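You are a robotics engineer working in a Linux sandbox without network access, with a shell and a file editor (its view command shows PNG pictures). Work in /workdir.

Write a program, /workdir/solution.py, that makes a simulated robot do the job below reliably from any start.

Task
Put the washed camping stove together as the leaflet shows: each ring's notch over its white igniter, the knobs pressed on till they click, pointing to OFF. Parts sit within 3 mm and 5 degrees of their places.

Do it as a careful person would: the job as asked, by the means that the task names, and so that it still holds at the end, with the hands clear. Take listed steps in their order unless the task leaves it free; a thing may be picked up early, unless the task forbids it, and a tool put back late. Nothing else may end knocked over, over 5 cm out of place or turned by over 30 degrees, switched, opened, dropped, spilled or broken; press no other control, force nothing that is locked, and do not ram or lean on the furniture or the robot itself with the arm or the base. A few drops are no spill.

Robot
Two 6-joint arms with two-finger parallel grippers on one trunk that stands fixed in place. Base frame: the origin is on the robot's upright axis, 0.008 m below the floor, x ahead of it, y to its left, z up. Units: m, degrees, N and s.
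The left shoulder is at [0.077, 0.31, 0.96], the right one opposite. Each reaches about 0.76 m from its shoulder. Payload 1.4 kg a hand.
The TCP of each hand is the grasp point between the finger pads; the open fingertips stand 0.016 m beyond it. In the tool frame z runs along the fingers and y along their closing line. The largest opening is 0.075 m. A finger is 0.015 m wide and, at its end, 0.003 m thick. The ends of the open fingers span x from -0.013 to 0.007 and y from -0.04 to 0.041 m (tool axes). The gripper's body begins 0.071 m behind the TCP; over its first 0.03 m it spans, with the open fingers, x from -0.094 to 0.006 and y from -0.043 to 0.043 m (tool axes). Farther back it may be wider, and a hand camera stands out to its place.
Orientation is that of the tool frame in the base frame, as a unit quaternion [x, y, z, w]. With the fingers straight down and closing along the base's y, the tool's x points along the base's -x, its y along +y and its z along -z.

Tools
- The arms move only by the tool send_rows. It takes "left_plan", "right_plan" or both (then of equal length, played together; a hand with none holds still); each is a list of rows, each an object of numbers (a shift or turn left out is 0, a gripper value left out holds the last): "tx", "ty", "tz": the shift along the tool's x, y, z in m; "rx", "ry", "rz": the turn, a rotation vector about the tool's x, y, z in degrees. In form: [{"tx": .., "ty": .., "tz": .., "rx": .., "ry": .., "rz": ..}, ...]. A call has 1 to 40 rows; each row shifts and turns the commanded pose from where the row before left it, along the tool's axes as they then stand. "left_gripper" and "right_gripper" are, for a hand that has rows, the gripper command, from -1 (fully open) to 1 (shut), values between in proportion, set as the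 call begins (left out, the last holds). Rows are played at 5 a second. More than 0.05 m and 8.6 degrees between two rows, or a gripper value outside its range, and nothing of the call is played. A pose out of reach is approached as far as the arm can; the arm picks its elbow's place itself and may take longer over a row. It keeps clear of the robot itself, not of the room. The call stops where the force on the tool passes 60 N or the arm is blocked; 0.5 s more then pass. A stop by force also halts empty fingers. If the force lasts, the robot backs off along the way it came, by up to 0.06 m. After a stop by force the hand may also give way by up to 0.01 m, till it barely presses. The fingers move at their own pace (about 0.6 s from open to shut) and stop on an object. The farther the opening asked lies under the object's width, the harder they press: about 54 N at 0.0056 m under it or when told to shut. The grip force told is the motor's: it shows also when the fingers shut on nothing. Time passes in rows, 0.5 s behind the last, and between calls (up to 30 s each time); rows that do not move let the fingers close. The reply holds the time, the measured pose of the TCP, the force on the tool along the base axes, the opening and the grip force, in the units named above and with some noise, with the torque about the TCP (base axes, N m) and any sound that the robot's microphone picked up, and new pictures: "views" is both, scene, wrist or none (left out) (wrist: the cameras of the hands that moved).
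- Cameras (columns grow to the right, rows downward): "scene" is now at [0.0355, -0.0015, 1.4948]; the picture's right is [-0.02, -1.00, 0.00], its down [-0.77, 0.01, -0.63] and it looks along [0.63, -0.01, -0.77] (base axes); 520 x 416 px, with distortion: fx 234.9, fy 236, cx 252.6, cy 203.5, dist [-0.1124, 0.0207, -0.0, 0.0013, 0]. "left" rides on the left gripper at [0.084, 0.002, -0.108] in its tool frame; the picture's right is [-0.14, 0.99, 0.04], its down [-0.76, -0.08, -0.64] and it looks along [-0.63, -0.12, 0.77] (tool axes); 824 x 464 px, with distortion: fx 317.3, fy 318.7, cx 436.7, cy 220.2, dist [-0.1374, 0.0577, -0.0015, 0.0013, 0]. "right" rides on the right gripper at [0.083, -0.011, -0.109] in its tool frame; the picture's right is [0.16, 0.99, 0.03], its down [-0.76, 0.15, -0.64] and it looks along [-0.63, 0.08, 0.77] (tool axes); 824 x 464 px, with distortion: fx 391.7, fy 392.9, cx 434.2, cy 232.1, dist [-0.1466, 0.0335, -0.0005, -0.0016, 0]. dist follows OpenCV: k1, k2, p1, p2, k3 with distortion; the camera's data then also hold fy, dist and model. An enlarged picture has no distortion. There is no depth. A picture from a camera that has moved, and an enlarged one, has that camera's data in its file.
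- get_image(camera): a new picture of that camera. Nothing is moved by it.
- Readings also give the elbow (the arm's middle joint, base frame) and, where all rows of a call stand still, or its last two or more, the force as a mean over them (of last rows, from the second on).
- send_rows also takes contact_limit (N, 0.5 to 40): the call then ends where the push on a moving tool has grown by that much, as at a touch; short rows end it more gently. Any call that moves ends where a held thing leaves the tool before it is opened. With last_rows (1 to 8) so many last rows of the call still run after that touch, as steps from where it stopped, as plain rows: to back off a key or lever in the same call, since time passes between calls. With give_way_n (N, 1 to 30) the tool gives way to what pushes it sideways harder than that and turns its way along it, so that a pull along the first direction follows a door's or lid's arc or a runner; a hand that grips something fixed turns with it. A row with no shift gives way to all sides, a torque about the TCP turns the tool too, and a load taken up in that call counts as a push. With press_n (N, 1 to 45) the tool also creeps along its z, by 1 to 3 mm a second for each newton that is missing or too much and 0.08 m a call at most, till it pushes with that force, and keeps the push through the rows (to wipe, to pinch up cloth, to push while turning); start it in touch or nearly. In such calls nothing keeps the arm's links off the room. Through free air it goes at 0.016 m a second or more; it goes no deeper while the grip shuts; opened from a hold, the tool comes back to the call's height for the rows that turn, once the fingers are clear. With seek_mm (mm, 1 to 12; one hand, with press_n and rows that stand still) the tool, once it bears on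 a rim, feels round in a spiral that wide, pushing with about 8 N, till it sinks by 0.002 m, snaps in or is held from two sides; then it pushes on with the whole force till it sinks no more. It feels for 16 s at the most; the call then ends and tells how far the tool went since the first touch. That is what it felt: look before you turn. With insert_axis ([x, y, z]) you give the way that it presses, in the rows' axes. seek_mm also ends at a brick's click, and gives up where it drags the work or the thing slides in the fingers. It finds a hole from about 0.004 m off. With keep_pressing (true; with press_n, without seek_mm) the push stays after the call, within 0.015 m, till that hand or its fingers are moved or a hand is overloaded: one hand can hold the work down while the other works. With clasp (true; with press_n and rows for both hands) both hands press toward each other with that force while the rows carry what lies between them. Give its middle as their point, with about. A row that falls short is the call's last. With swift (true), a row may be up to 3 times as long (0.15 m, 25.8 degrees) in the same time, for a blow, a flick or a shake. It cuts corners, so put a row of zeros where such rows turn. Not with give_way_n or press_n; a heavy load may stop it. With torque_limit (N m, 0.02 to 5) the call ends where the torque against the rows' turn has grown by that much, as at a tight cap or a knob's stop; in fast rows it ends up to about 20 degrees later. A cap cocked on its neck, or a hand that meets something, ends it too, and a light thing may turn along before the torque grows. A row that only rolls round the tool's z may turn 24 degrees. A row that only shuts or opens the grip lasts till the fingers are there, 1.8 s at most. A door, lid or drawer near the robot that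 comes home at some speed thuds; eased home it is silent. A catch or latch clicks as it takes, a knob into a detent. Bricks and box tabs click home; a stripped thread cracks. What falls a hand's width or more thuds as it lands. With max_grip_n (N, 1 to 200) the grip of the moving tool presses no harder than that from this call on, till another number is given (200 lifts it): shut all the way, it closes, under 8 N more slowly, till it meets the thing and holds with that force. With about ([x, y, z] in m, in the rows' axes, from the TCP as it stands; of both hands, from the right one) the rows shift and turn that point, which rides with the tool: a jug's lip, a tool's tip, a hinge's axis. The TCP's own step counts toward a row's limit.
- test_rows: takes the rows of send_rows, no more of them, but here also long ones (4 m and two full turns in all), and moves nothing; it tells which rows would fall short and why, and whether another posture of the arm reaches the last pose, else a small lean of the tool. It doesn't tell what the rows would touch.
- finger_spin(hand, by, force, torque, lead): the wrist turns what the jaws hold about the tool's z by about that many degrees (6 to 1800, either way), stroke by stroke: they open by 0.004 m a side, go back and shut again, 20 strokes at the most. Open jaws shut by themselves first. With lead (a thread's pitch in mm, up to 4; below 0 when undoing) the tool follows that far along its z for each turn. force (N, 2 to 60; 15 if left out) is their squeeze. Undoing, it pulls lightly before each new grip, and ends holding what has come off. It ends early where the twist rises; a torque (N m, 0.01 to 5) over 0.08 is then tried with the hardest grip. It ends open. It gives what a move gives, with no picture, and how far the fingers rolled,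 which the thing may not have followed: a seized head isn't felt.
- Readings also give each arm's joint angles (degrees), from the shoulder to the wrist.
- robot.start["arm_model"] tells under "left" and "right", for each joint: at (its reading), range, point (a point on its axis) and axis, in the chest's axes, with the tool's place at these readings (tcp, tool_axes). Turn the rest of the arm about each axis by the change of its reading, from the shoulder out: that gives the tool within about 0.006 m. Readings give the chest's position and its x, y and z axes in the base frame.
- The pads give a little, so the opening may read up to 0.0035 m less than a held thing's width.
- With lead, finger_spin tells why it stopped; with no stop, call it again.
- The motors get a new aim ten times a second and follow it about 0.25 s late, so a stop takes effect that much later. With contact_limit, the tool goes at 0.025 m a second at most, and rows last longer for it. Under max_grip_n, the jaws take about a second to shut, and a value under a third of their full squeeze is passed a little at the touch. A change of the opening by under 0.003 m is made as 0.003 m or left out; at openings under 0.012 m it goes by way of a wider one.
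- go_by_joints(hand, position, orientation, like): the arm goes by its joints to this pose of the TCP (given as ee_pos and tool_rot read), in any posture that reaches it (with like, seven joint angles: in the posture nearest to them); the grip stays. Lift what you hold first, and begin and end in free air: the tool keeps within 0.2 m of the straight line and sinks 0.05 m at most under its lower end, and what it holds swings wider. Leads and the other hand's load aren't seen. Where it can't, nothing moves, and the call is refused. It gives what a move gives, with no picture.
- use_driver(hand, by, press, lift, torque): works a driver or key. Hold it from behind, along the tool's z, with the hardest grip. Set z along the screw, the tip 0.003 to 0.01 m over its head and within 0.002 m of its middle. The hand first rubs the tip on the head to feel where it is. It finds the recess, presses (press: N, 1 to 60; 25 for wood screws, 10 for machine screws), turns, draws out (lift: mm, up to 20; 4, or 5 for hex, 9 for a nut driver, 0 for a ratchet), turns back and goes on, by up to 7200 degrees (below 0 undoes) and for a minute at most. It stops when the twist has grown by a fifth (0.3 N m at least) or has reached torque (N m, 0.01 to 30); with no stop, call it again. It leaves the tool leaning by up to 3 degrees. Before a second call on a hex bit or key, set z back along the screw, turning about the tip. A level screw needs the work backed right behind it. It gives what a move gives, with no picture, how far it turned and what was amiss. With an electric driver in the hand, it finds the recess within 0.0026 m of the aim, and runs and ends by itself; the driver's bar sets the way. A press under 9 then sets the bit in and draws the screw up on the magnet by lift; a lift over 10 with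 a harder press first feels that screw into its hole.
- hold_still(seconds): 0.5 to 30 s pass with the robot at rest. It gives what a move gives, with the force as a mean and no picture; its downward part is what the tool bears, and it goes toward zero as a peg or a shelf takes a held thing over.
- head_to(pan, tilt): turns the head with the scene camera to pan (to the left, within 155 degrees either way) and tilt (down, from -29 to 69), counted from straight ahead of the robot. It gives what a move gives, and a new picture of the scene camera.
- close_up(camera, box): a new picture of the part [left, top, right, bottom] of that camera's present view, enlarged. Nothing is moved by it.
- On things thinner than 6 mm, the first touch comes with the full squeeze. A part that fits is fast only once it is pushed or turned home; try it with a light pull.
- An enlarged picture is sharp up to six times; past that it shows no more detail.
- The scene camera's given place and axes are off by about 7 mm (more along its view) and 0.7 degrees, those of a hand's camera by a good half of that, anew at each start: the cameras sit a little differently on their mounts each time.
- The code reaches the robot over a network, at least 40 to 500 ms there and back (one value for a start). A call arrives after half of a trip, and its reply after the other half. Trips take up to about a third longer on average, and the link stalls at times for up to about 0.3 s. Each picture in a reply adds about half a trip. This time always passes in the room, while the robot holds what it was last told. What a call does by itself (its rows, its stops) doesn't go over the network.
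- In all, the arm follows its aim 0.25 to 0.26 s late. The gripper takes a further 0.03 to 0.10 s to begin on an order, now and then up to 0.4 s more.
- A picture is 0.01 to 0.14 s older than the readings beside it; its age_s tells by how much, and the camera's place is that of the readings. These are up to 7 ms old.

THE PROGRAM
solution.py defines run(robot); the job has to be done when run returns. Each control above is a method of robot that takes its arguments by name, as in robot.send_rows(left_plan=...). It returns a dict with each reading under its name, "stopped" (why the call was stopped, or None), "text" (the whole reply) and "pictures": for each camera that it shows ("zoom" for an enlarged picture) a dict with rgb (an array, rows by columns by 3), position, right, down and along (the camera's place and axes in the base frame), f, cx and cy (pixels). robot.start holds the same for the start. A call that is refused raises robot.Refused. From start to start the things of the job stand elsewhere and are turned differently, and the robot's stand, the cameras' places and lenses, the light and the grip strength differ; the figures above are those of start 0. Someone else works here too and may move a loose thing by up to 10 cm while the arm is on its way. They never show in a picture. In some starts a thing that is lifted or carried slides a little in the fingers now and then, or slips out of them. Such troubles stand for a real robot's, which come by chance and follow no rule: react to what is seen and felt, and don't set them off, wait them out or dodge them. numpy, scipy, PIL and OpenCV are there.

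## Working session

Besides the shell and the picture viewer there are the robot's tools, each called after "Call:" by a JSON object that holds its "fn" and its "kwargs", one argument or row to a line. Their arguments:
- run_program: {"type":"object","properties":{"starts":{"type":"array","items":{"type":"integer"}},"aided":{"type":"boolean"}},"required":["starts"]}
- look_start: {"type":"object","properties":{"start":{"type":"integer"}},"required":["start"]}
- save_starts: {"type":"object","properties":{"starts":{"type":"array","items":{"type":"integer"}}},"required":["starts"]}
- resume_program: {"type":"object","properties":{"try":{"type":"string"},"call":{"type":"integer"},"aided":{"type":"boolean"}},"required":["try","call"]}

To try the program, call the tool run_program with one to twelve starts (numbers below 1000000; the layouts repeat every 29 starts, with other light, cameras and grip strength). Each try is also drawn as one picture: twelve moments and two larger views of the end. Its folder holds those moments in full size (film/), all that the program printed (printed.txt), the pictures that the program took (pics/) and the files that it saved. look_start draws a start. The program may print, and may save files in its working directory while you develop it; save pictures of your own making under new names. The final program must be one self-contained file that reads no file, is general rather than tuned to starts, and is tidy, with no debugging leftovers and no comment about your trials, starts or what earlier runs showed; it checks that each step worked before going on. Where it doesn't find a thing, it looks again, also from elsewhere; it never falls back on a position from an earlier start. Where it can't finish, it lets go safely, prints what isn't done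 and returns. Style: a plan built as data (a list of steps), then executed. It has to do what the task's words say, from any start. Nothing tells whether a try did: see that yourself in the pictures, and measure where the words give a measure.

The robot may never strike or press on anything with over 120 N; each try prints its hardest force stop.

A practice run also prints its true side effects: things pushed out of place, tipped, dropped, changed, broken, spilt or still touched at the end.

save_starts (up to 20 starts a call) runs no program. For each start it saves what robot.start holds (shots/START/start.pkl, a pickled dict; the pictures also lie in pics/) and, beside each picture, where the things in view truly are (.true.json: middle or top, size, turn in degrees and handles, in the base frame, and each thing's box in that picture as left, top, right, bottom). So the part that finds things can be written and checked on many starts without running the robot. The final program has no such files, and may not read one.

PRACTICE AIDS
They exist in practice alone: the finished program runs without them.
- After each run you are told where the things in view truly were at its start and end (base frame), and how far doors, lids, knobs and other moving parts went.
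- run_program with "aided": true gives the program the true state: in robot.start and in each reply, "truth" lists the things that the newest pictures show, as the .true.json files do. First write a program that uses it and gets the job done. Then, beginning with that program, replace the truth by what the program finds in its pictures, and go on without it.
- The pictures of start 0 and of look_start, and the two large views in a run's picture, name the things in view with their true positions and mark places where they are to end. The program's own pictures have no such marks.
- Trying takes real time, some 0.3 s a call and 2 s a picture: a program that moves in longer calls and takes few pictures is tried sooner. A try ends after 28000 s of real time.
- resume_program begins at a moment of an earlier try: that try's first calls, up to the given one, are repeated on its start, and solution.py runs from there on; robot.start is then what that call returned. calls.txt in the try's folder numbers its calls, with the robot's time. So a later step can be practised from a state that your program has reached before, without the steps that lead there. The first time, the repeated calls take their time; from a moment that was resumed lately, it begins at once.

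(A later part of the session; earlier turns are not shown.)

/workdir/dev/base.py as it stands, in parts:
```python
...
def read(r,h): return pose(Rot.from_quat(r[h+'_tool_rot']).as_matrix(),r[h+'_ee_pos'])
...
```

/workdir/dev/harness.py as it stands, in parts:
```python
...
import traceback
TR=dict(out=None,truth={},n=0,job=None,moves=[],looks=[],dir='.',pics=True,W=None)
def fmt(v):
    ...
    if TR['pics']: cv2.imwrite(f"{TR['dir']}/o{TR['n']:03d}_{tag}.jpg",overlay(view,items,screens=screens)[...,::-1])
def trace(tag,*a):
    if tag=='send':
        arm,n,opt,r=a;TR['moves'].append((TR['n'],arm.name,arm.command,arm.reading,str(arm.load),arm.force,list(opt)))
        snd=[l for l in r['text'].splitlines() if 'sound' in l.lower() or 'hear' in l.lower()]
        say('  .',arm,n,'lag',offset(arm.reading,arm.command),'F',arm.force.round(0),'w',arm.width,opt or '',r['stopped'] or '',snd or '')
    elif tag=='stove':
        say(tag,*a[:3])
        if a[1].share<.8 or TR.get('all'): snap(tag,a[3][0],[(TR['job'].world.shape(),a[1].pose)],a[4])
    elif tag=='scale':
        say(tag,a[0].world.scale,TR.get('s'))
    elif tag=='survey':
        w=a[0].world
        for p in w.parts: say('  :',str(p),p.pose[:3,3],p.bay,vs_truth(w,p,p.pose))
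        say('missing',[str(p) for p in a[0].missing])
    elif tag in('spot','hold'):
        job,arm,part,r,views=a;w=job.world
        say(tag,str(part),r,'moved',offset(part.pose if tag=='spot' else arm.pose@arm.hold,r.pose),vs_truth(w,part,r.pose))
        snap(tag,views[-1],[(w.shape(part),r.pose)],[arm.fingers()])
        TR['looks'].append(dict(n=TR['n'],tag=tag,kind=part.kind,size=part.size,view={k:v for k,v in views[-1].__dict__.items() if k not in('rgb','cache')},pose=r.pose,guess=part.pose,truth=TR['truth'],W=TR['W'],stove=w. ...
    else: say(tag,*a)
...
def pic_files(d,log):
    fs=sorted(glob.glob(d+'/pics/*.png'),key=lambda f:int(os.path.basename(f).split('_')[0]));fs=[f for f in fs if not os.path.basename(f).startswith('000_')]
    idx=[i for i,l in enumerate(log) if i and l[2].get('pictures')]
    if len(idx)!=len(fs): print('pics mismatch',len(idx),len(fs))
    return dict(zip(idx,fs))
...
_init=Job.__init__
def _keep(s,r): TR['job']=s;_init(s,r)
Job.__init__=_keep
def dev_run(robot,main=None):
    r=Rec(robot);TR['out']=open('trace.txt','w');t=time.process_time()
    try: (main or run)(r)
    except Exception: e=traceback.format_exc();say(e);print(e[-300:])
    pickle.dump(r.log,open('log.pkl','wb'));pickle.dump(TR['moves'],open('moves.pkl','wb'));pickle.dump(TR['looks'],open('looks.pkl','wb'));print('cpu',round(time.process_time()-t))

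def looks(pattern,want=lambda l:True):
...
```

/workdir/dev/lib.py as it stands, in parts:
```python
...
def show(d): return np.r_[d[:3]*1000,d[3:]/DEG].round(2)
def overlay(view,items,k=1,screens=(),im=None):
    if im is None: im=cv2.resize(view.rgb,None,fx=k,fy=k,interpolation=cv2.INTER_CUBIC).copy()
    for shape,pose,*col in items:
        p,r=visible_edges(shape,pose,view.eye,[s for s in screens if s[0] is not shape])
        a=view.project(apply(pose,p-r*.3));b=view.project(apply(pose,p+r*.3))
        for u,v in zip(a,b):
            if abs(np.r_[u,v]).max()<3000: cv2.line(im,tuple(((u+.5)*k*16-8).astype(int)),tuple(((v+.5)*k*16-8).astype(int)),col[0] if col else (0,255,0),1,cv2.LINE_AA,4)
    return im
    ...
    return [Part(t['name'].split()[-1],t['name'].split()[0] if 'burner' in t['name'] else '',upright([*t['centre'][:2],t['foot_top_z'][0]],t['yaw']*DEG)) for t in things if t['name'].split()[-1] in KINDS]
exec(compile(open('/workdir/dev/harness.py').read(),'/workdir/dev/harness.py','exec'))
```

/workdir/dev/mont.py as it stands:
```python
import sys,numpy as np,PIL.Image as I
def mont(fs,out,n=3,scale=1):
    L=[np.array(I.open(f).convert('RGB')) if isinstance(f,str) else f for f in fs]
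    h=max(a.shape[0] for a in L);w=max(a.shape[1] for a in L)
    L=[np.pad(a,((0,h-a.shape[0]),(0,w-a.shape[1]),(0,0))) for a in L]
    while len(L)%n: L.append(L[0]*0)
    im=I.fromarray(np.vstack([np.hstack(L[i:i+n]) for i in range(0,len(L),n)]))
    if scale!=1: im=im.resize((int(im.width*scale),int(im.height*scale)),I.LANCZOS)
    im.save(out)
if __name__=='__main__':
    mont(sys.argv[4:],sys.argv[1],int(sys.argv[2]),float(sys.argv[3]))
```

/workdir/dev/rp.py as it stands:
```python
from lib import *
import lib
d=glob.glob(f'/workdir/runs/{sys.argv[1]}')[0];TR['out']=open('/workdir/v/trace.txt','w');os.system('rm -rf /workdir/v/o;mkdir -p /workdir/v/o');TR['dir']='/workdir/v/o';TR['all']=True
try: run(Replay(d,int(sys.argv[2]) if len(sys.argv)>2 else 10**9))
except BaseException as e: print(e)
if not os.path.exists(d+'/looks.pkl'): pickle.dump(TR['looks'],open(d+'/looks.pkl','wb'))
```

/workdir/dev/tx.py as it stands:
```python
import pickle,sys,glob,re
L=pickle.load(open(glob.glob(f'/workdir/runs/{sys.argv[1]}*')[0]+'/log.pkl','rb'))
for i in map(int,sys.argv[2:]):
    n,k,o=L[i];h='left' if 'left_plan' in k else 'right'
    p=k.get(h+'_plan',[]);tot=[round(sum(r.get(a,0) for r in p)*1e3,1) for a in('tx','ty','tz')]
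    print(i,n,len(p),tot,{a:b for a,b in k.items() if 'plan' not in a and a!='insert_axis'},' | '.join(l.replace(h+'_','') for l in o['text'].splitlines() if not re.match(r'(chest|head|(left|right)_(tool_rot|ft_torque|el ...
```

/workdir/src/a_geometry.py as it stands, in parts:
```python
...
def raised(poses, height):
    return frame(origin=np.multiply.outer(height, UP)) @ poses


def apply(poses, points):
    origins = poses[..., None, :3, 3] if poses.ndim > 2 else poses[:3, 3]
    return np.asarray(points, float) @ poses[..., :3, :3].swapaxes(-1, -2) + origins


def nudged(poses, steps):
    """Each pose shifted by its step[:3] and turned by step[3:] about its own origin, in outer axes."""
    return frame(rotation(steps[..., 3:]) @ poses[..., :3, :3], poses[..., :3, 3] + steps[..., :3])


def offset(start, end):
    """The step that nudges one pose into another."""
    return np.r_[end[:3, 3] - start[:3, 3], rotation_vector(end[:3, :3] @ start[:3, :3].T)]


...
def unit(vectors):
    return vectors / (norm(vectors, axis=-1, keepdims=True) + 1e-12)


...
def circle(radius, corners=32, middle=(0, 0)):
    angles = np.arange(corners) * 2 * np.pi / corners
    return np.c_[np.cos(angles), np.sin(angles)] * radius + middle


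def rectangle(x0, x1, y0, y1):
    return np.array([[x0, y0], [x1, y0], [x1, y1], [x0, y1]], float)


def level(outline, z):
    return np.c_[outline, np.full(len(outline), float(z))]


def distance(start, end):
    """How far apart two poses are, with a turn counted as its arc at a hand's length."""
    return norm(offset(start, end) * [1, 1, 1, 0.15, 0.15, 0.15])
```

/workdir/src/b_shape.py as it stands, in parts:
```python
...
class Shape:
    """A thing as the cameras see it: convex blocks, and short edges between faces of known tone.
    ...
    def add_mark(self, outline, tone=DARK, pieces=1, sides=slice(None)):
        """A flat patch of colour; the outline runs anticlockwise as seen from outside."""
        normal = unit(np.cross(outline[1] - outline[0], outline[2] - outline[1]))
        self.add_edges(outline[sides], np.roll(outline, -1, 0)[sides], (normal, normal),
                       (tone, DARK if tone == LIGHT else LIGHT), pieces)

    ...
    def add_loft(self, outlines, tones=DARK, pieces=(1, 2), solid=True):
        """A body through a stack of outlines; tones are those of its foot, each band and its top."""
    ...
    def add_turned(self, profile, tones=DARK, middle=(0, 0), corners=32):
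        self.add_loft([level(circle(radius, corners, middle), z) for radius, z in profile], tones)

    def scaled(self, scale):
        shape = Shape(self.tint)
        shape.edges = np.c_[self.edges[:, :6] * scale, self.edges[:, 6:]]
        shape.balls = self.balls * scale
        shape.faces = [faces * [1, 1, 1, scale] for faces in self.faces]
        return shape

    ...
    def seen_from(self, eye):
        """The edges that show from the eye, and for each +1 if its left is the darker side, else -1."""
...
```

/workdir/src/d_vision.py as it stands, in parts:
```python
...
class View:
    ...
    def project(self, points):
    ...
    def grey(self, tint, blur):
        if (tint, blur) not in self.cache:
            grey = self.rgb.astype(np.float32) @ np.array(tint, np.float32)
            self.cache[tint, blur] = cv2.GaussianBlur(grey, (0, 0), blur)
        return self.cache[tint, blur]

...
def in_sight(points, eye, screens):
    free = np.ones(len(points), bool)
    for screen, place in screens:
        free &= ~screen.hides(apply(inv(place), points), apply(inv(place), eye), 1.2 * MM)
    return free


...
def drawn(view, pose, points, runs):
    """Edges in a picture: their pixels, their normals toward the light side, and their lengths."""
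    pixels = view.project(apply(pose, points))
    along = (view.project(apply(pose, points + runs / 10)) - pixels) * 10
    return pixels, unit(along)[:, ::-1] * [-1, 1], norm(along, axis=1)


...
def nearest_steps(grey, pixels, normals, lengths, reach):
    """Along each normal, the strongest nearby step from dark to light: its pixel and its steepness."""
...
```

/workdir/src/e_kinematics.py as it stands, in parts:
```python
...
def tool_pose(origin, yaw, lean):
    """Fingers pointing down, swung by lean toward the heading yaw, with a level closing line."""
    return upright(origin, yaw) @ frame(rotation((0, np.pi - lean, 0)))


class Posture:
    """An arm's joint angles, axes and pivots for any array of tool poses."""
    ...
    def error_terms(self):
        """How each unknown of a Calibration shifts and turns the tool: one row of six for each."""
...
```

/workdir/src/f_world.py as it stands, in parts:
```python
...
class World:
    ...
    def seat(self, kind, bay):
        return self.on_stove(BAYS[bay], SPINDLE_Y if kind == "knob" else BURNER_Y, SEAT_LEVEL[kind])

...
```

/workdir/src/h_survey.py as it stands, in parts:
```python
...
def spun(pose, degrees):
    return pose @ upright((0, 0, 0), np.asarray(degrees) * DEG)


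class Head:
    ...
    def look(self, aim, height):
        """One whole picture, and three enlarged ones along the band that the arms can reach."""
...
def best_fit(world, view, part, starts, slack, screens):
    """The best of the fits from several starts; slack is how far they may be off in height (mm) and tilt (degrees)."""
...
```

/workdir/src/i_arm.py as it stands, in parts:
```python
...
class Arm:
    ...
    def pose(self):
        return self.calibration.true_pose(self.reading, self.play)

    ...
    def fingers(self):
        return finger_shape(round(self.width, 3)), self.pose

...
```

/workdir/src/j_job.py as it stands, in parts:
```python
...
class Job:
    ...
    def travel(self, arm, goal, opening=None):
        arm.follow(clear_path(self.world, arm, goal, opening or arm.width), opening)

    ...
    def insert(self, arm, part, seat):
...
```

```bash
cd /workdir && python - <<'E'
p='dev/harness.py';s=open(p).read()
s=s.replace("def trace(tag,*a):\n","""def keep_state():
    j=TR['job'];strip=lambda o:{k:v for k,v in o.__dict__.items() if k not in('robot','views','details','arms','head')}
    TR['states'][TR['n']]=pickle.dumps((strip(j),strip(j.head),[strip(a) for a in j.arms],TR['W'],TR.get('s')))
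def resumed_job(robot):
    d,n=open('/workdir/dev/resume.txt').read().split();S=pickle.load(open(glob.glob(f'/workdir/runs/{d}*')[0]+'/states.pkl','rb'))
    a,b,c,TR['W'],TR['s']=pickle.loads(S[int(n)])
    def mk(C,d,**k): o=C.__new__(C);o.__dict__.update(d,**k);return o
    TR['job']=mk(Job,a,head=mk(Head,b,robot=robot,views=[],details=[]),arms=[mk(Arm,x,robot=robot) for x in c]);return TR['job']
def trace(tag,*a):
    if tag in('leg','survey','SETBACK','scale'): keep_state()
""").replace("moves=[],","moves=[],states={},").replace("pickle.dump(TR['looks'],open('looks.pkl','wb'));","pickle.dump(TR['looks'],open('looks.pkl','wb'));pickle.dump(TR['states'],open('states.pkl','wb'));")
s=s.replace("def _keep(s,r): TR['job']=s;_init(s,r)","""def _keep(s,r):
    if r.start['time_s']>0: s.__dict__=resumed_job(r).__dict__
    else: _init(s,r)
    TR['job']=s""")
open(p,'w').write(s)
p='dev/rp.py';s=open(p).read()
s+="if not os.path.exists(d+'/states.pkl'): pickle.dump(TR['states'],open(d+'/states.pkl','wb'))\n"
open(p,'w').write(s)
E
cd dev; python rp.py '014*' 380; echo "014 376" > resume.txt; cat ../solution.py; cp ../solution.py stub.py; cat > ../solution.py <<'E'
import sys
sys.path.insert(0,'/workdir/dev')
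import lib
from lib import *
def main(robot):
    job=Job(robot);w=job.world;arm=job.arms[0];part=[p for p in w.parts if p.kind=='knob' and p.pose[2,3]>w.table+.03][0]
    for yaw,lean in ((-100,10),(-55,25),(-10,0),(-10,35),(35,20),(80,10)):
        job.travel(arm,tool_pose(part.pose[:3,3]+[0,0,.062],yaw*DEG,lean*DEG),.075)
        views=job.look(arm,raised(part.pose,.012),.03)
        r=best_fit(w,views[-1],part,[part.pose],(3,.01),[arm.fingers()]);trace('spot',job,arm,part,r,views)
def run(robot): lib.dev_run(robot,main)
E
```

```text
the left arm was stopped: stopped in row 15 (left hand): the held thing left the tool; the commanded pose is now the measured one
replay ends at 380 send_rows
import sys; sys.path.insert(0,'/workdir/dev')
import lib
def run(robot): lib.dev_run(robot)
```

Call:
{"fn": "resume_program", "kwargs": {
  "try": "014_start25",
  "call": 376,
  "aided": true
}}

```text
start 25: the program ran to its end; ended at 553 s after 18 calls; force stops 0; side effects: none; picture: runs/015_start25/film.png
truly, at the start (base frame, m): medium burner ring middle [0.304, 0.278, 0.751], turned 107.0 degrees; medium burner cap middle [0.371, -0.15, 0.744], turned 135.0 degrees; pan support middle [0.385, 0.615, 0.761], turned 179.0 degrees; small burner ring middle [0.347, -0.003, 0.751], turned 39.0 degrees; small burner cap middle [0.3, 0.374, 0.744], turned -79.0 degrees; pan support middle [0.639, 0.578, 0.761], turned 98.0 degrees; large burner ring middle [0.438, -0.302, 0.751], turned 88.0 degrees; large burner cap middle [0.328, 0.081, 0.744], turned -45.0 degrees; pan support middle [0.648, -0.145, 0.761], turned -27.0 degrees; stove knob middle [0.298, 0.434, 0.751], turned 113.0 degrees; stove knob middle [0.319, -0.109, 0.751],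 turned 71.0 degrees; stove knob middle [0.457, -0.081, 0.751], turned 104.0 degrees; camping stove middle [0.529, 0.23, 0.776], turned -86.0 degrees
truly, at the end (base frame, m): medium burner ring middle [0.542, 0.39, 0.806], turned -86.0 degrees; medium burner cap middle [0.543, 0.389, 0.818], turned -161.0 degrees; pan support middle [0.543, 0.39, 0.814], turned -176.0 degrees; small burner cap middle [0.552, 0.231, 0.818], turned -16.0 degrees; pan support middle [0.552, 0.231, 0.814], turned 94.0 degrees; large burner cap middle [0.564, 0.074, 0.818], turned -87.0 degrees; pan support middle [0.564, 0.074, 0.814], turned 4.0 degrees; stove knob middle [0.419, 0.382, 0.812], turned -83.0 degrees; stove knob middle [0.319, -0.109, 0.751], turned 71.0 degrees; stove knob middle [0.457, -0.149, 0.751], turned 97.0 degrees; camping stove middle [0.529, 0.23, 0.776], turned -86.0 degrees; stove leaflet middle [0.813, 0.224, 0.878], turned -81.0 degrees
cpu 1
```

```bash
cd /workdir; cp dev/stub.py solution.py; grep -E 'spot|stove' runs/015*/trace.txt | cut -c1-150; python dev/mont.py v/a.png 3 0.7 runs/015*/o*_spot.jpg
```

```text
2 stove L [sh 1.00 q 0.94 n 85] (-0.1 0.4 0.1 0.0 -0.2 0.2)
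3 spot knob [sh 0.63 q 0.56 n 47] moved (0.1 -1.1 1.6 -0.0 -0.0 1.4) truth-est [ 0.7  1.4 -0.3] yaw -0.7 tilt 0/1.2
5 stove L [sh 0.93 q 0.79 n 117] (-0.1 -0.9 -0.1 -0.1 -0.3 -0.0)
6 spot knob [sh 0.61 q 0.55 n 46] moved (0.9 -1.3 1.0 0.0 0.0 -1.4) truth-est [-0.2  1.6  0.3] yaw 2.0 tilt 0/1.2
8 stove L [sh 0.93 q 0.82 n 131] (-0.1 0.2 -0.6 -0.0 -0.3 0.2)
9 spot knob [sh 0.86 q 0.78 n 67] moved (1.1 -0.5 0.7 -0.0 -0.0 0.9) truth-est [-0.3  0.8  0.5] yaw -0.3 tilt 0/1.2
11 stove L [sh 0.96 q 0.80 n 137] (-0.4 -0.4 -0.1 0.1 -0.1 0.0)
12 spot knob [sh 0.80 q 0.71 n 68] moved (1.8 -0.5 0.9 -0.0 -0.0 0.8) truth-est [-1.   0.8  0.3] yaw -0.1 tilt 0/1.2
14 stove L [sh 0.99 q 0.89 n 83] (-0.0 -0.3 0.5 -0.0 -0.0 -0.0)
15 spot knob [sh 0.82 q 0.75 n 68] moved (0.6 0.3 1.5 -0.0 -0.0 1.8) truth-est [ 0.1  0.  -0.2] yaw -1.1 tilt 0/1.2
17 stove L [sh 0.81 q 0.76 n 47] (-0.2 0.1 0.2 -0.3 0.1 -0.1)
18 spot knob [sh 0.68 q 0.59 n 52] moved (0.0 0.5 1.6 -0.0 -0.0 0.9) truth-est [ 0.8 -0.2 -0.3] yaw -0.2 tilt 0/1.2
```

View /workdir/v/a.png

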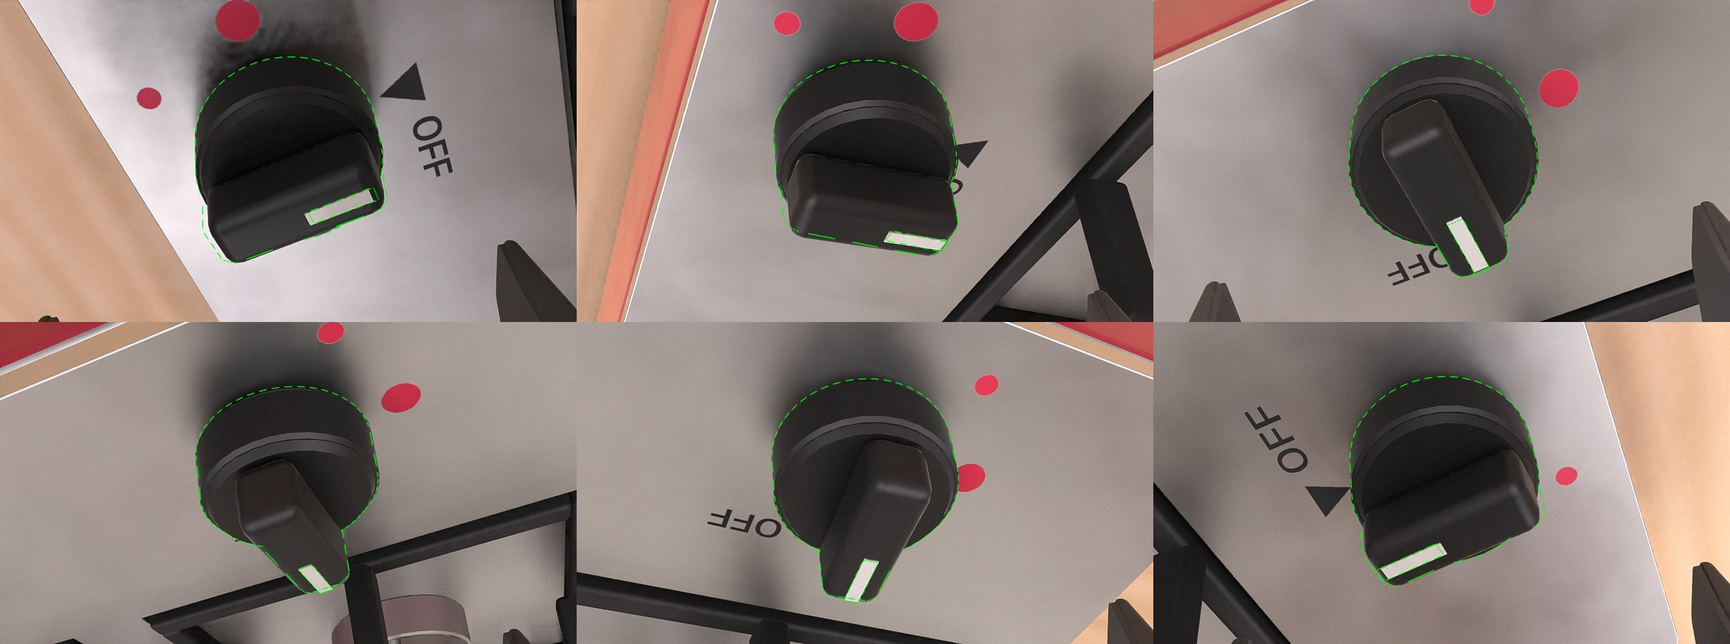

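```bash
cd /workdir/dev && cat > t5.py <<'E'
from lib import *
from scipy.optimize import least_squares
L=list(looks('015'));H=list(looks('014',lambda l:l['kind']=='knob' and l['tag']=='hold'))
names='R h bx by top r px py0 py1 pz'.split();p0=np.array([18,10,5.7,16,24.6,2.,1.53,3.1,15,25.05])
def model(p):
    R,h,bx,by,top,r,px,py0,py1,pz=p
    def bar(inset,z):
        q=circle(max(r-inset,.3),8)[:3]+[bx-r,by-r];half=np.r_[q,q[::-1]*[-1,1]];return level(np.r_[half,-half],z)
    s=Shape();s.add_turned([(R,0),(R,h),(R-2,h+2.2)],corners=48)
    s.add_loft([bar(0,11),bar(0,top-r),bar(r*.293,top-r*.293),bar(r,top)],pieces=(3,3))
    s.add_mark(level(rectangle(-px,px,py0,py1),pz),LIGHT,pieces=5);return s.scaled(1.025)
w=L[0]['world'];seat=w.seat('knob',0)
def poses(x): 
    P=nudged(spun(raised(seat,-.001),3),x[10:16]*1e-3)
    return [nudged(P,np.r_[x[16+3*i:19+3*i]*1e-3,0,0,0]) for i in range(6)]+[nudged(l['pose'],x[34+6*i:40+6*i]*1e-3) for i,l in enumerate(H)]
x=np.r_[p0,np.zeros(24+6*len(H))]
for reach in (16,12,8,5,4,3):
    s=model(x[:10]);obs=[]
    for l,P in zip(L+H,poses(x)):
        v=l['view'];sh,sg=s.seen_from(apply(inv(P),v.eye));ok=in_sight(apply(P,s.edges[sh,:3]),v.eye,[l['fingers']]);sh,sg=sh[ok],sg[ok]
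        px,n,ln=drawn(v,P,s.edges[sh,:3],s.edges[sh,3:6]*sg[:,None]);f,st=nearest_steps(v.grey(s.tint,.75),px,n,ln,reach);ok=st>6
        obs.append((v,sh[ok],f[ok],n[ok],np.minimum(ln[ok]/6,1)))
    def res(x):
        e=model(x[:10]).edges
        return np.concatenate([dot(v.project(apply(P,e[sh,:3]))-f,n)*wt for (v,sh,f,n,wt),P in zip(obs,poses(x))]+[x[16:34]/.15,x[13:15]/3,(x[:10]-p0)/2,x[34:]*np.tile([1,1,1,.02,.02,.02],len(H))])
    r=least_squares(res,x,loss='soft_l1',f_scale=.7,diff_step=None,x_scale=1,max_nfev=6);x=r.x
    print(reach,np.median(abs(r.fun)).round(2),dict(zip(names,x[:10].round(2).tolist())))
print(show(offset(np.eye(4),inv(seat)@nudged(spun(raised(seat,-.001),3),x[10:16]*1e-3))),x[16:34]);print([show(d*1e-3) for d in x[34:].reshape(-1,6)])
mont([overlay(l['view'],[(model(x[:10]),P)])[:,150:700] for l,P in zip(L+H,poses(x))][:8],'/workdir/v/a.png',4,.75)
E
time python t5.py
```

```text
pics mismatch 12 13
16 0.77 {'R': 17.98, 'h': 9.77, 'bx': 4.58, 'by': 15.99, 'top': 25.87, 'r': 2.9, 'px': 1.63, 'py0': 2.72, 'py1': 14.74, 'pz': 24.98}
12 0.93 {'R': 17.76, 'h': 10.24, 'bx': 5.55, 'by': 16.05, 'top': 25.28, 'r': 2.82, 'px': 1.63, 'py0': 2.74, 'py1': 14.74, 'pz': 24.47}
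8 0.86 {'R': 17.76, 'h': 9.94, 'bx': 5.38, 'by': 16.08, 'top': 25.42, 'r': 2.87, 'px': 1.63, 'py0': 2.74, 'py1': 14.8, 'pz': 24.44}
5 0.52 {'R': 17.81, 'h': 9.38, 'bx': 5.28, 'by': 16.02, 'top': 25.38, 'r': 2.92, 'px': 1.54, 'py0': 3.09, 'py1': 14.99, 'pz': 25.09}
4 0.45 {'R': 17.85, 'h': 9.23, 'bx': 5.12, 'by': 16.0, 'top': 25.45, 'r': 2.91, 'px': 1.65, 'py0': 3.02, 'py1': 14.28, 'pz': 25.07}
3 0.4 {'R': 17.99, 'h': 8.73, 'bx': 4.99, 'by': 15.94, 'top': 25.18, 'r': 2.74, 'px': 1.36, 'py0': 3.46, 'py1': 14.34, 'pz': 24.76}
[ 0.18  0.53 -0.23  0.25  0.02  2.99] [-0.08  0.3  -0.1   0.29 -0.12  1.15 -0.34 -0.03 -0.25  0.    0.37 -0.65 -0.03  0.02 -0.   -0.    0.45 -0.18]
[array([-0.2 , -0.86,  1.04, -0.18,  2.5 ,  1.71]), array([-0.18, -0.72,  0.87, -0.22,  2.44,  1.41]), array([-0.15, -0.64,  0.82, -0.16,  2.34,  1.23]), array([-0.47, -1.05,  1.26, -0.32,  2.02,  0.49]), array([-0.43, -0.99,  1.24, -0.13,  1.92,  0.36])]
real	0m5.232s
user	0m5.071s
sys	0m0.079s
```

```bash
cd /workdir/dev && sed -i "s/    if len(idx)!=len(fs): print('pics mismatch',len(idx),len(fs))/    fs=fs[-len(idx):]/" harness.py && python t5.py
```

```text
16 0.66 {'R': 17.85, 'h': 9.95, 'bx': 5.8, 'by': 15.76, 'top': 24.67, 'r': 2.37, 'px': 1.59, 'py0': 2.66, 'py1': 14.69, 'pz': 25.14}
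12 0.52 {'R': 17.97, 'h': 9.72, 'bx': 5.87, 'by': 16.06, 'top': 24.69, 'r': 2.61, 'px': 1.62, 'py0': 2.39, 'py1': 14.5, 'pz': 24.99}
8 0.23 {'R': 17.99, 'h': 9.15, 'bx': 5.98, 'by': 16.02, 'top': 24.19, 'r': 2.76, 'px': 1.57, 'py0': 1.93, 'py1': 14.1, 'pz': 24.58}
5 0.23 {'R': 17.99, 'h': 9.15, 'bx': 5.96, 'by': 16.02, 'top': 24.2, 'r': 2.76, 'px': 1.57, 'py0': 1.91, 'py1': 14.09, 'pz': 24.6}
4 0.23 {'R': 17.99, 'h': 9.15, 'bx': 5.97, 'by': 16.02, 'top': 24.2, 'r': 2.76, 'px': 1.57, 'py0': 1.91, 'py1': 14.09, 'pz': 24.6}
3 0.23 {'R': 17.99, 'h': 9.15, 'bx': 5.97, 'by': 16.02, 'top': 24.19, 'r': 2.76, 'px': 1.57, 'py0': 1.91, 'py1': 14.09, 'pz': 24.59}
[-0.02  0.22  0.85  0.1  -0.03  3.33] [-0.01 -0.15  0.05  0.15 -0.02 -0.01  0.05 -0.02 -0.03  0.06  0.11 -0.21 -0.1   0.1   0.02 -0.34 -0.02  0.08]
[array([-0.34, -1.28,  1.85,  0.77,  3.33,  3.18]), array([-0.38, -1.29,  1.67,  0.26,  3.55,  3.32]), array([-0.42, -1.28,  1.62, -0.01,  3.67,  3.38]), array([-0.74, -1.51,  2.14,  0.78,  2.99,  1.95]), array([-0.77, -1.51,  2.1 ,  0.68,  3.3 ,  2.33])]
```

```bash
cd /workdir && awk '($1>=256 && $1<268)||($1>=293 && $1<297)||($1>=318 && $1<323)' runs/014*/trace.txt | grep -E '^[0-9]+ (down|  \.)' | cut -c1-110; python - <<'E'
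import pickle,glob
L=pickle.load(open(glob.glob('/workdir/runs/014*')[0]+'/log.pkl','rb'))
for i in range(259,269):
    if 'left_ee_pos' in L[i][2]: print(i,L[i][2]['left_ee_pos'],L[i][2]['left_joint angles'],L[i][2]['left_ft_torque'])
E
```

```text
256   . L 1 lag (8.6 1.4 9.6 0.4 -2.3 0.0) F [ 3.  1. -3.] w 0.0078   
257   . L 1 lag (9.1 1.3 10.1 0.3 -2.5 -0.1) F [-4. -1. -3.] w 0.0078   
259   . L 1 lag (7.1 0.4 7.2 0.2 -2.1 -0.1) F [ 0. -1. -2.] w 0.0078   
259 down (1.7 0.8 7.2 0.1 -0.3 0.1)
260   . L 1 lag (4.4 -0.6 6.6 0.1 -1.2 -0.3) F [ 3.  1. -2.] w 0.0078   
260 down (2.8 0.7 3.8 0.1 -0.9 0.1)
261   . L 1 lag (1.5 -0.0 3.0 -0.1 -0.4 -0.2) F [ 1.  1. -2.] w 0.0078   
261 down (2.6 0.8 3.6 0.2 -0.9 0.1)
262   . L 1 lag (-0.9 -0.3 -0.1 -0.3 0.3 -0.2) F [-3. -1. -2.] w 0.0078   
262 down (2.4 0.4 3.2 0.2 -0.7 -0.0)
263   . L 1 lag (-3.2 -1.0 -3.4 -0.5 1.0 -0.2) F [-0. -1. -0.] w 0.0078   
263 down (2.4 0.5 3.3 0.2 -0.6 -0.1)
264   . L 1 lag (-5.4 -2.3 -6.4 -0.6 1.6 -0.2) F [0. 1. 0.] w 0.0078   
264 down (2.3 0.4 3.0 0.1 -0.6 -0.1)
265   . L 1 lag (-7.7 -2.2 -9.2 -0.8 2.2 -0.1) F [0. 1. 2.] w 0.0078   
265 down (2.2 0.4 2.8 0.2 -0.6 -0.1)
266   . L 8 lag (-6.4 -0.2 -5.2 -0.4 1.0 -0.2) F [0. 1. 8.] w 0.0078 {'press_n': 8, 'insert_axis': [0.18691510
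267   . L 1 lag (-7.0 0.8 9.8 -0.2 0.9 0.3) F [1. 1. 1.] w 0.0197 {'left_gripper': 0.47510262460614994}  
293   . L 1 lag (6.9 4.2 26.0 0.2 -2.0 1.5) F [ 2.  0. -2.] w 0.0078   
293 down (2.3 -1.2 7.9 -0.2 -0.5 -0.1)
294   . L 1 lag (6.7 4.9 25.3 0.3 -1.8 1.6) F [-1.  0. -2.] w 0.0078   
294 down (0.2 -0.6 4.7 -0.1 -0.2 -0.1)
295   . L 1 lag (7.2 5.1 25.5 0.3 -2.0 1.6) F [-0. -1. -2.] w 0.0078   
295 down (-0.5 -0.3 0.6 0.0 0.1 -0.0)
296   . L 1 lag (1.5 5.8 22.9 0.4 -0.4 1.4) F [-0.  1. -1.] w 0.0197 {'left_gripper': 0.47510262460614994}  
318   . R 1 lag (10.2 7.5 22.9 2.4 -3.4 -0.6) F [ 3.  2. -3.] w 0.008   
318 down (-0.2 -0.5 3.3 0.1 -0.2 -0.0)
319   . R 1 lag (10.4 8.2 19.6 2.3 -3.3 -0.6) F [-2. -3. -3.] w 0.008   
319 down (-0.5 -0.4 3.3 0.1 -0.1 0.0)
320   . R 1 lag (10.0 7.9 17.1 2.2 -3.1 -0.6) F [-0. -0. -3.] w 0.008   
320 down (0.6 0.2 2.5 0.1 -0.2 -0.0)
321   . R 1 lag (9.4 7.8 17.5 2.0 -3.1 -0.5) F [-2. -2. -2.] w 0.008   
321 down (0.2 0.5 -0.3 0.1 -0.0 -0.1)
322   . R 1 lag (4.5 4.1 14.0 1.1 -1.8 -0.4) F [-0. -0. -1.] w 0.0199 {'right_gripper': 0.47510262460614994}  
259 [0.5015, 0.3895, 0.8489] [-10.9, 41.9, 0.0, 76.4, 49.0, 89.9, -6.0] [0.03, 0.13, 0.0]
260 [0.5025, 0.3897, 0.8455] [-10.9, 41.9, 0.0, 77.3, 47.6, 89.9, -6.0] [-0.06, 0.03, 0.03]
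261 [0.5026, 0.3885, 0.8453] [-10.8, 41.8, 0.0, 77.6, 47.4, 89.9, -6.0] [0.01, -0.1, 0.06]
262 [0.5024, 0.388, 0.8449] [-10.7, 41.9, 0.0, 77.5, 47.6, 89.9, -6.1] [0.06, -0.02, 0.06]
263 [0.5024, 0.3883, 0.845] [-10.8, 42.0, 0.0, 77.3, 47.7, 89.8, -6.1] [0.11, -0.12, 0.05]
264 [0.5021, 0.3892, 0.8447] [-10.9, 42.0, 0.0, 77.3, 47.7, 89.9, -6.1] [-0.05, -0.23, 0.01]
265 [0.5021, 0.3887, 0.8445] [-10.8, 42.0, 0.0, 77.3, 47.7, 89.9, -6.1] [0.03, -0.29, 0.04]
266 [0.5008, 0.3867, 0.8405] [-10.6, 43.2, 0.0, 76.0, 49.1, 89.8, -5.9] [-0.26, 0.36, 0.05]
267 [0.5078, 0.3859, 0.8307] [-10.4, 44.5, 0.0, 76.2, 46.7, 89.8, -5.9] [0.05, 0.06, 0.04]
268 [0.5059, 0.3839, 0.8493] [-10.2, 43.2, 0.0, 74.1, 50.6, 89.6, -6.1] [-0.01, 0.02, 0.0]
```

```bash
cd /workdir && awk '($1>=248 && $1<256)||($1>=278 && $1<293)||($1>=297 && $1<310)||($1>=322 && $1<327)' runs/014*/trace.txt | grep -E '^[0-9]+ (  \.)' | cut -c1-90; python dev/tx.py 014 252 253 284 285 308 309
```

```text
248   . L 2 lag (-0.7 -1.7 -4.0 -0.3 0.3 -0.1) F [ 0. -0.  0.] w 0.0199   
249   . L 1 lag (-0.7 -1.2 -4.3 -0.2 0.2 -0.1) F [0. 1. 1.] w 0.0199   
251   . L 1 lag (-0.7 -1.6 -3.8 -0.3 0.2 -0.1) F [0. 1. 3.] w 0.0078 {'left_gripper': 1.0}
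252   . L 2 lag (2.5 1.4 8.5 0.5 -0.6 -0.1) F [-2. -2. -2.] w 0.0078   
253   . L 18 lag (5.7 1.6 4.0 0.4 -1.8 0.2) F [ 0.  0. -3.] w 0.0078   
255   . L 3 lag (7.1 1.8 7.7 0.3 -2.1 0.2) F [-4.  0. -3.] w 0.0078   
278   . L 2 lag (-11.3 5.8 12.7 0.4 1.4 0.9) F [3. 0. 0.] w 0.0197   
279   . L 1 lag (-9.5 7.3 17.4 0.8 0.8 1.0) F [-3. -3.  0.] w 0.0197   
281   . L 1 lag (-10.3 8.4 19.6 0.7 0.6 1.0) F [-1. -1. -0.] w 0.0197   
282   . L 1 lag (-11.7 9.1 21.2 0.8 0.6 1.3) F [ 5.  3. -1.] w 0.0197   
283   . L 1 lag (-11.2 8.2 21.6 0.7 0.7 1.1) F [2. 1. 0.] w 0.0197   
284   . L 1 lag (-10.4 7.4 21.6 0.8 0.7 1.1) F [ 1.  0. -0.] w 0.0078 {'left_gripper': 1.0
285   . L 2 lag (-5.7 10.2 32.5 1.4 -0.5 1.2) F [ 2.  0. -2.] w 0.0078   
286   . L 31 lag (4.5 2.8 22.6 0.3 -1.3 1.0) F [-1. -1. -2.] w 0.0078   
288   . L 1 lag (6.8 3.2 24.8 0.2 -1.6 1.3) F [-0. -0. -1.] w 0.0078   
289   . L 1 lag (8.7 3.5 27.8 0.1 -2.2 1.3) F [-2.  1. -2.] w 0.0078   
290   . L 1 lag (9.0 2.6 29.5 0.0 -2.4 1.2) F [-1. -0. -2.] w 0.0078   
291   . L 1 lag (9.2 3.1 30.6 0.1 -2.6 1.2) F [-1.  0. -3.] w 0.0078   
297   . L 4 lag (-1.8 5.7 20.8 0.6 0.6 1.4) F [ 0. -0. -1.] w 0.0197   
299   . L 31 lag (-6.9 -1.8 25.5 0.1 0.8 1.1) F [-0. -2.  0.] w 0.0197   
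300   . R 40 lag (-0.6 -0.1 -1.8 -0.5 0.1 -0.2) F [-1. -0.  0.] w 0.0197 {'right_gripper':
302   . R 3 lag (1.1 0.8 -1.7 -0.1 -0.2 0.0) F [-2. -1. -0.] w 0.0197   
303   . R 1 lag (0.6 0.8 -2.0 0.1 -0.0 0.2) F [-1. -1. -0.] w 0.0197   
304   . R 2 lag (-1.1 -0.5 -5.0 0.2 0.2 0.2) F [-1. -1.  1.] w 0.0197   
305   . R 1 lag (-0.3 -0.4 -3.2 0.1 0.1 0.2) F [2. 0. 0.] w 0.0197   
307   . R 1 lag (0.0 -0.9 -2.5 0.1 0.2 0.3) F [2. 1. 2.] w 0.008 {'right_gripper': 1.0}  
308   . R 2 lag (1.5 0.5 10.5 0.2 -0.5 0.3) F [-3. -2. -2.] w 0.008   
309   . R 23 lag (9.3 6.8 17.0 1.9 -3.1 -0.0) F [ 1.  1. -2.] w 0.008   
322   . R 1 lag (4.5 4.1 14.0 1.1 -1.8 -0.4) F [-0. -0. -1.] w 0.0199 {'right_gripper': 0.
323   . R 4 lag (-1.2 -0.6 -2.7 -0.4 0.1 -0.0) F [ 1. -0.  0.] w 0.0199   
325   . R 48 lag (-127.6 7.2 27.7 6.4 4.2 -13.7) F [-0.  1. -0.] w 0.0199   
326   . R 48 lag (-1.8 -0.2 1.1 -0.2 0.0 0.2) F [ 1. -0.  0.] w 0.0199   
252 send_rows 2 [-2.7, 0.6, -14.7] {} time_s: 357.7 | ee_pos: [0.335, 0.6198, 0.7913] | ft_force: [-2.3, -2.2, -2.3] | width: 0.0078
253 send_rows 18 [-161.9, -235.6, -48.3] {} time_s: 362.0 | ee_pos: [0.4936, 0.387, 0.8667] | ft_force: [0.1, 0.4, -3.2] | width: 0.0078
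284 send_rows 1 [0.0, 0.0, 0.0] {'left_gripper': 1.0} time_s: 409.1 | ee_pos: [0.5914, 0.5783, 0.7928] | ft_force: [1.4, 0.0, -0.5] | mean force: [0.37, 0.23, 0.3] | width: 0.0078
285 send_rows 2 [-8.8, 0.6, -12.2] {} time_s: 410.2 | ee_pos: [0.5866, 0.5755, 0.7969] | ft_force: [1.8, 0.1, -1.8] | width: 0.0078
308 send_rows 2 [-8.5, 0.8, -12.3] {} time_s: 448.3 | ee_pos: [0.6061, -0.1202, 0.787] | ft_force: [-2.7, -2.5, -1.7] | width: 0.008
309 send_rows 23 [71.0, 147.5, -127.8] {} time_s: 453.6 | ee_pos: [0.5049, 0.0671, 0.8542] | ft_force: [1.3, 0.9, -1.8] | width: 0.008
```

```bash
cd /workdir && python dev/tx.py 014 270 272 273 274 275 276 277 | cut -c1-330; awk '($1>=267 && $1<278)' runs/014*/trace.txt | grep -E '^[0-9]+ (  \.)' | cut -c1-70; cat > dev/t6.py <<'E'
from lib import *
X=[]
for run,lim in (('013',999),('014',266)):
    d=glob.glob(f'/workdir/runs/{run}*')[0];M=pickle.load(open(d+'/moves.pkl','rb'));L=pickle.load(open(d+'/log.pkl','rb'))
    for n,a,c,r,load,F,opt in M:
        if (n>=lim and a=='left') or distance(c,r)>.04: continue
        P=Posture(SIDES[a],r);lag=Posture(SIDES[a],c).angles-P.angles
        J=P.error_terms()[:6];W=np.r_[F,L[n][2][a+'_ft_torque']]
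        X.append((lag,-J@W,load,F,a))
lag=np.array([x[0] for x in X]);tau=np.array([x[1] for x in X])
for j in range(6): print(j,'k',(lag[:,j]@tau[:,j]/(lag[:,j]@lag[:,j])).round(1),(tau[:,j]@tau[:,j]/(lag[:,j]@tau[:,j])).round(1),'corr',np.corrcoef(lag[:,j],tau[:,j])[0,1].round(2),'tau sd',tau[:,j].std().round(2))
for k in sorted({x[2] for x in X}): F=np.array([x[3] for x in X if x[2]==k]);print(k,len(F),np.percentile(F[:,2],[5,25,50,75,95]))
E
cd dev; python t6.py
```

```text
270 send_rows 18 [-43.1, 173.4, 77.1] {'left_gripper': 0.47510262460614994} time_s: 395.4 | ee_pos: [0.6044, 0.5692, 0.8084] | ft_force: [-3.4, -0.5, -0.6] | width: 0.0197
272 send_rows 2 [7.1, 6.6, -5.5] {} time_s: 397.9 | ee_pos: [0.5985, 0.5737, 0.8055] | ft_force: [3.0, 0.5, -0.6] | width: 0.0197
273 send_rows 1 [1.6, 1.7, -5.3] {} time_s: 398.7 | ee_pos: [0.5916, 0.5737, 0.8032] | ft_force: [2.6, 2.7, -0.4] | width: 0.0197
274 send_rows 1 [-5.1, 0.5, -3.1] {} time_s: 399.5 | ee_pos: [0.5917, 0.5734, 0.8066] | ft_force: [-0.9, 0.1, -0.9] | width: 0.0197
275 send_rows 1 [-3.2, 0.4, -0.2] {} time_s: 400.4 | ee_pos: [0.5949, 0.5755, 0.8119] | ft_force: [1.7, 1.0, -0.2] | width: 0.0197
276 send_rows 1 [2.7, -0.9, 1.7] {} time_s: 401.2 | ee_pos: [0.5951, 0.5734, 0.8113] | ft_force: [4.1, 3.1, -0.5] | width: 0.0197
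277 send_rows 2 [7.2, -1.4, 9.6] {} time_s: 402.2 | ee_pos: [0.5957, 0.5758, 0.8077] | ft_force: [2.5, 1.1, 0.4] | width: 0.0197
267   . L 1 lag (-7.0 0.8 9.8 -0.2 0.9 0.3) F [1. 1. 1.] w 0.0197 {'le
268   . L 4 lag (-5.1 2.8 21.2 0.1 0.5 0.6) F [-1.  1. -0.] w 0.0197  
270   . L 18 lag (-10.4 6.2 13.7 0.2 0.9 0.9) F [-3. -0. -1.] w 0.0197
272   . L 2 lag (-14.5 6.6 17.0 0.4 1.6 1.2) F [ 3.  0. -1.] w 0.0197 
273   . L 1 lag (-12.2 7.4 22.7 0.6 0.9 1.1) F [ 3.  3. -0.] w 0.0197 
274   . L 1 lag (-9.9 8.5 24.8 0.8 0.3 1.1) F [-1.  0. -1.] w 0.0197  
275   . L 1 lag (-10.7 7.1 21.6 0.7 0.7 1.1) F [ 2.  1. -0.] w 0.0197 
276   . L 1 lag (-11.9 8.2 19.2 0.5 0.8 1.2) F [ 4.  3. -0.] w 0.0197 
277   . L 2 lag (-12.7 4.8 10.8 0.1 1.6 0.9) F [2. 1. 0.] w 0.0197   
0 k 16.0 523.2 corr 0.17 tau sd 0.26
1 k 40.0 151.4 corr 0.53 tau sd 0.63
2 k 26.1 374.4 corr 0.27 tau sd 0.7
3 k 7.5 296.6 corr 0.1 tau sd 0.48
4 k 3.3 133.1 corr 0.15 tau sd 0.09
5 k 1.7 169.5 corr 0.1 tau sd 0.06
None 133 [-1.18 -0.4   0.1   0.8   1.92]
large cap 9 [-1.5  -1.   -0.6  -0.6   0.34]
large ring 47 [-1.47 -0.5   0.2   0.8   3.68]
medium cap 11 [-1.65 -1.1  -0.6  -0.25  0.3 ]
medium ring 40 [-2.   -0.93 -0.35  0.15  1.07]
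small cap 15 [-1.68 -0.85 -0.5  -0.3  -0.11]
small ring 34 [-0.87 -0.1   0.3   0.4   0.77]
support 23 [-3.59 -3.15 -2.3  -1.55  0.13]
```

```bash
cd /workdir/dev && cat > t6.py <<'E'
from lib import *
d=glob.glob(f'/workdir/runs/014*')[0];M=pickle.load(open(d+'/moves.pkl','rb'))
for n,a,c,r,load,F,opt in M:
    if load!='support' or (n>=260 and a=='left'): continue
    P=Posture(SIDES[a],r);lag=Posture(SIDES[a],c).angles-P.angles
    com=r[:3,3]+unit(np.cross(r[:3,1],UP))*.052
    tau=dot(np.cross(com-P.pivots,[0,0,-2.3]),P.axes)
    print(n,a,lag/DEG,tau/[80,80,80,10,10,10]/DEG)
E
python t6.py
```

```text
252 left [-0.09 -0.97 -0.45  0.68 -0.09  0.02] [0.   0.72 0.43 0.52 0.3  0.  ]
253 left [ 0.06 -0.64  0.19 -1.36  0.05 -0.13] [0.   0.78 0.49 0.68 0.02 0.  ]
255 left [ 0.08 -0.83 -0.28 -1.   -0.02 -0.15] [0.   0.79 0.5  0.77 0.01 0.  ]
256 left [-0.   -0.81 -0.74 -0.77 -0.08 -0.03] [0.   0.79 0.5  0.78 0.01 0.  ]
257 left [ 0.03 -0.93 -0.64 -0.96 -0.24  0.08] [0.   0.79 0.5  0.78 0.01 0.  ]
259 left [-0.03 -0.87 -0.07 -1.18 -0.23  0.04] [0.   0.79 0.5  0.81 0.01 0.  ]
308 right [-0.05 -1.08 -0.15  0.52  0.2  -0.36] [ 0.    0.96  0.57  1.33  1.   -0.  ]
309 right [ 0.09 -1.26 -0.22 -2.17 -0.71 -0.25] [0.   0.98 0.6  1.44 0.78 0.  ]
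312 right [ 0.16 -1.38 -0.43 -1.74 -0.84 -0.12] [ 0.    1.    0.62  1.64  0.77 -0.  ]
313 right [ 0.14 -1.7  -0.67 -1.52 -0.87  0.08] [ 0.    1.    0.62  1.61  0.78 -0.  ]
314 right [ 0.19 -1.81  0.23 -2.57 -0.98  0.23] [ 0.    1.    0.62  1.62  0.77 -0.  ]
315 right [ 0.13 -2.09  0.46 -2.71 -0.97  0.26] [ 0.    1.    0.62  1.62  0.78 -0.  ]
318 right [ 0.08 -1.51 -0.71 -1.81 -0.85  0.27] [ 0.    1.    0.62  1.64  0.77 -0.  ]
319 right [ 0.12 -0.98 -1.04 -1.85 -0.85  0.29] [ 0.    1.    0.62  1.64  0.77 -0.  ]
320 right [ 0.1  -0.8  -0.93 -1.9  -0.77  0.33] [ 0.    1.    0.62  1.64  0.77 -0.  ]
321 right [ 0.16 -0.91 -0.82 -1.83 -0.83  0.23] [ 0.    1.    0.62  1.64  0.77 -0.  ]
322 right [ 0.15 -0.76 -0.91 -0.24 -0.62  0.23] [ 0.    1.01  0.63  1.72  0.76 -0.  ]
```

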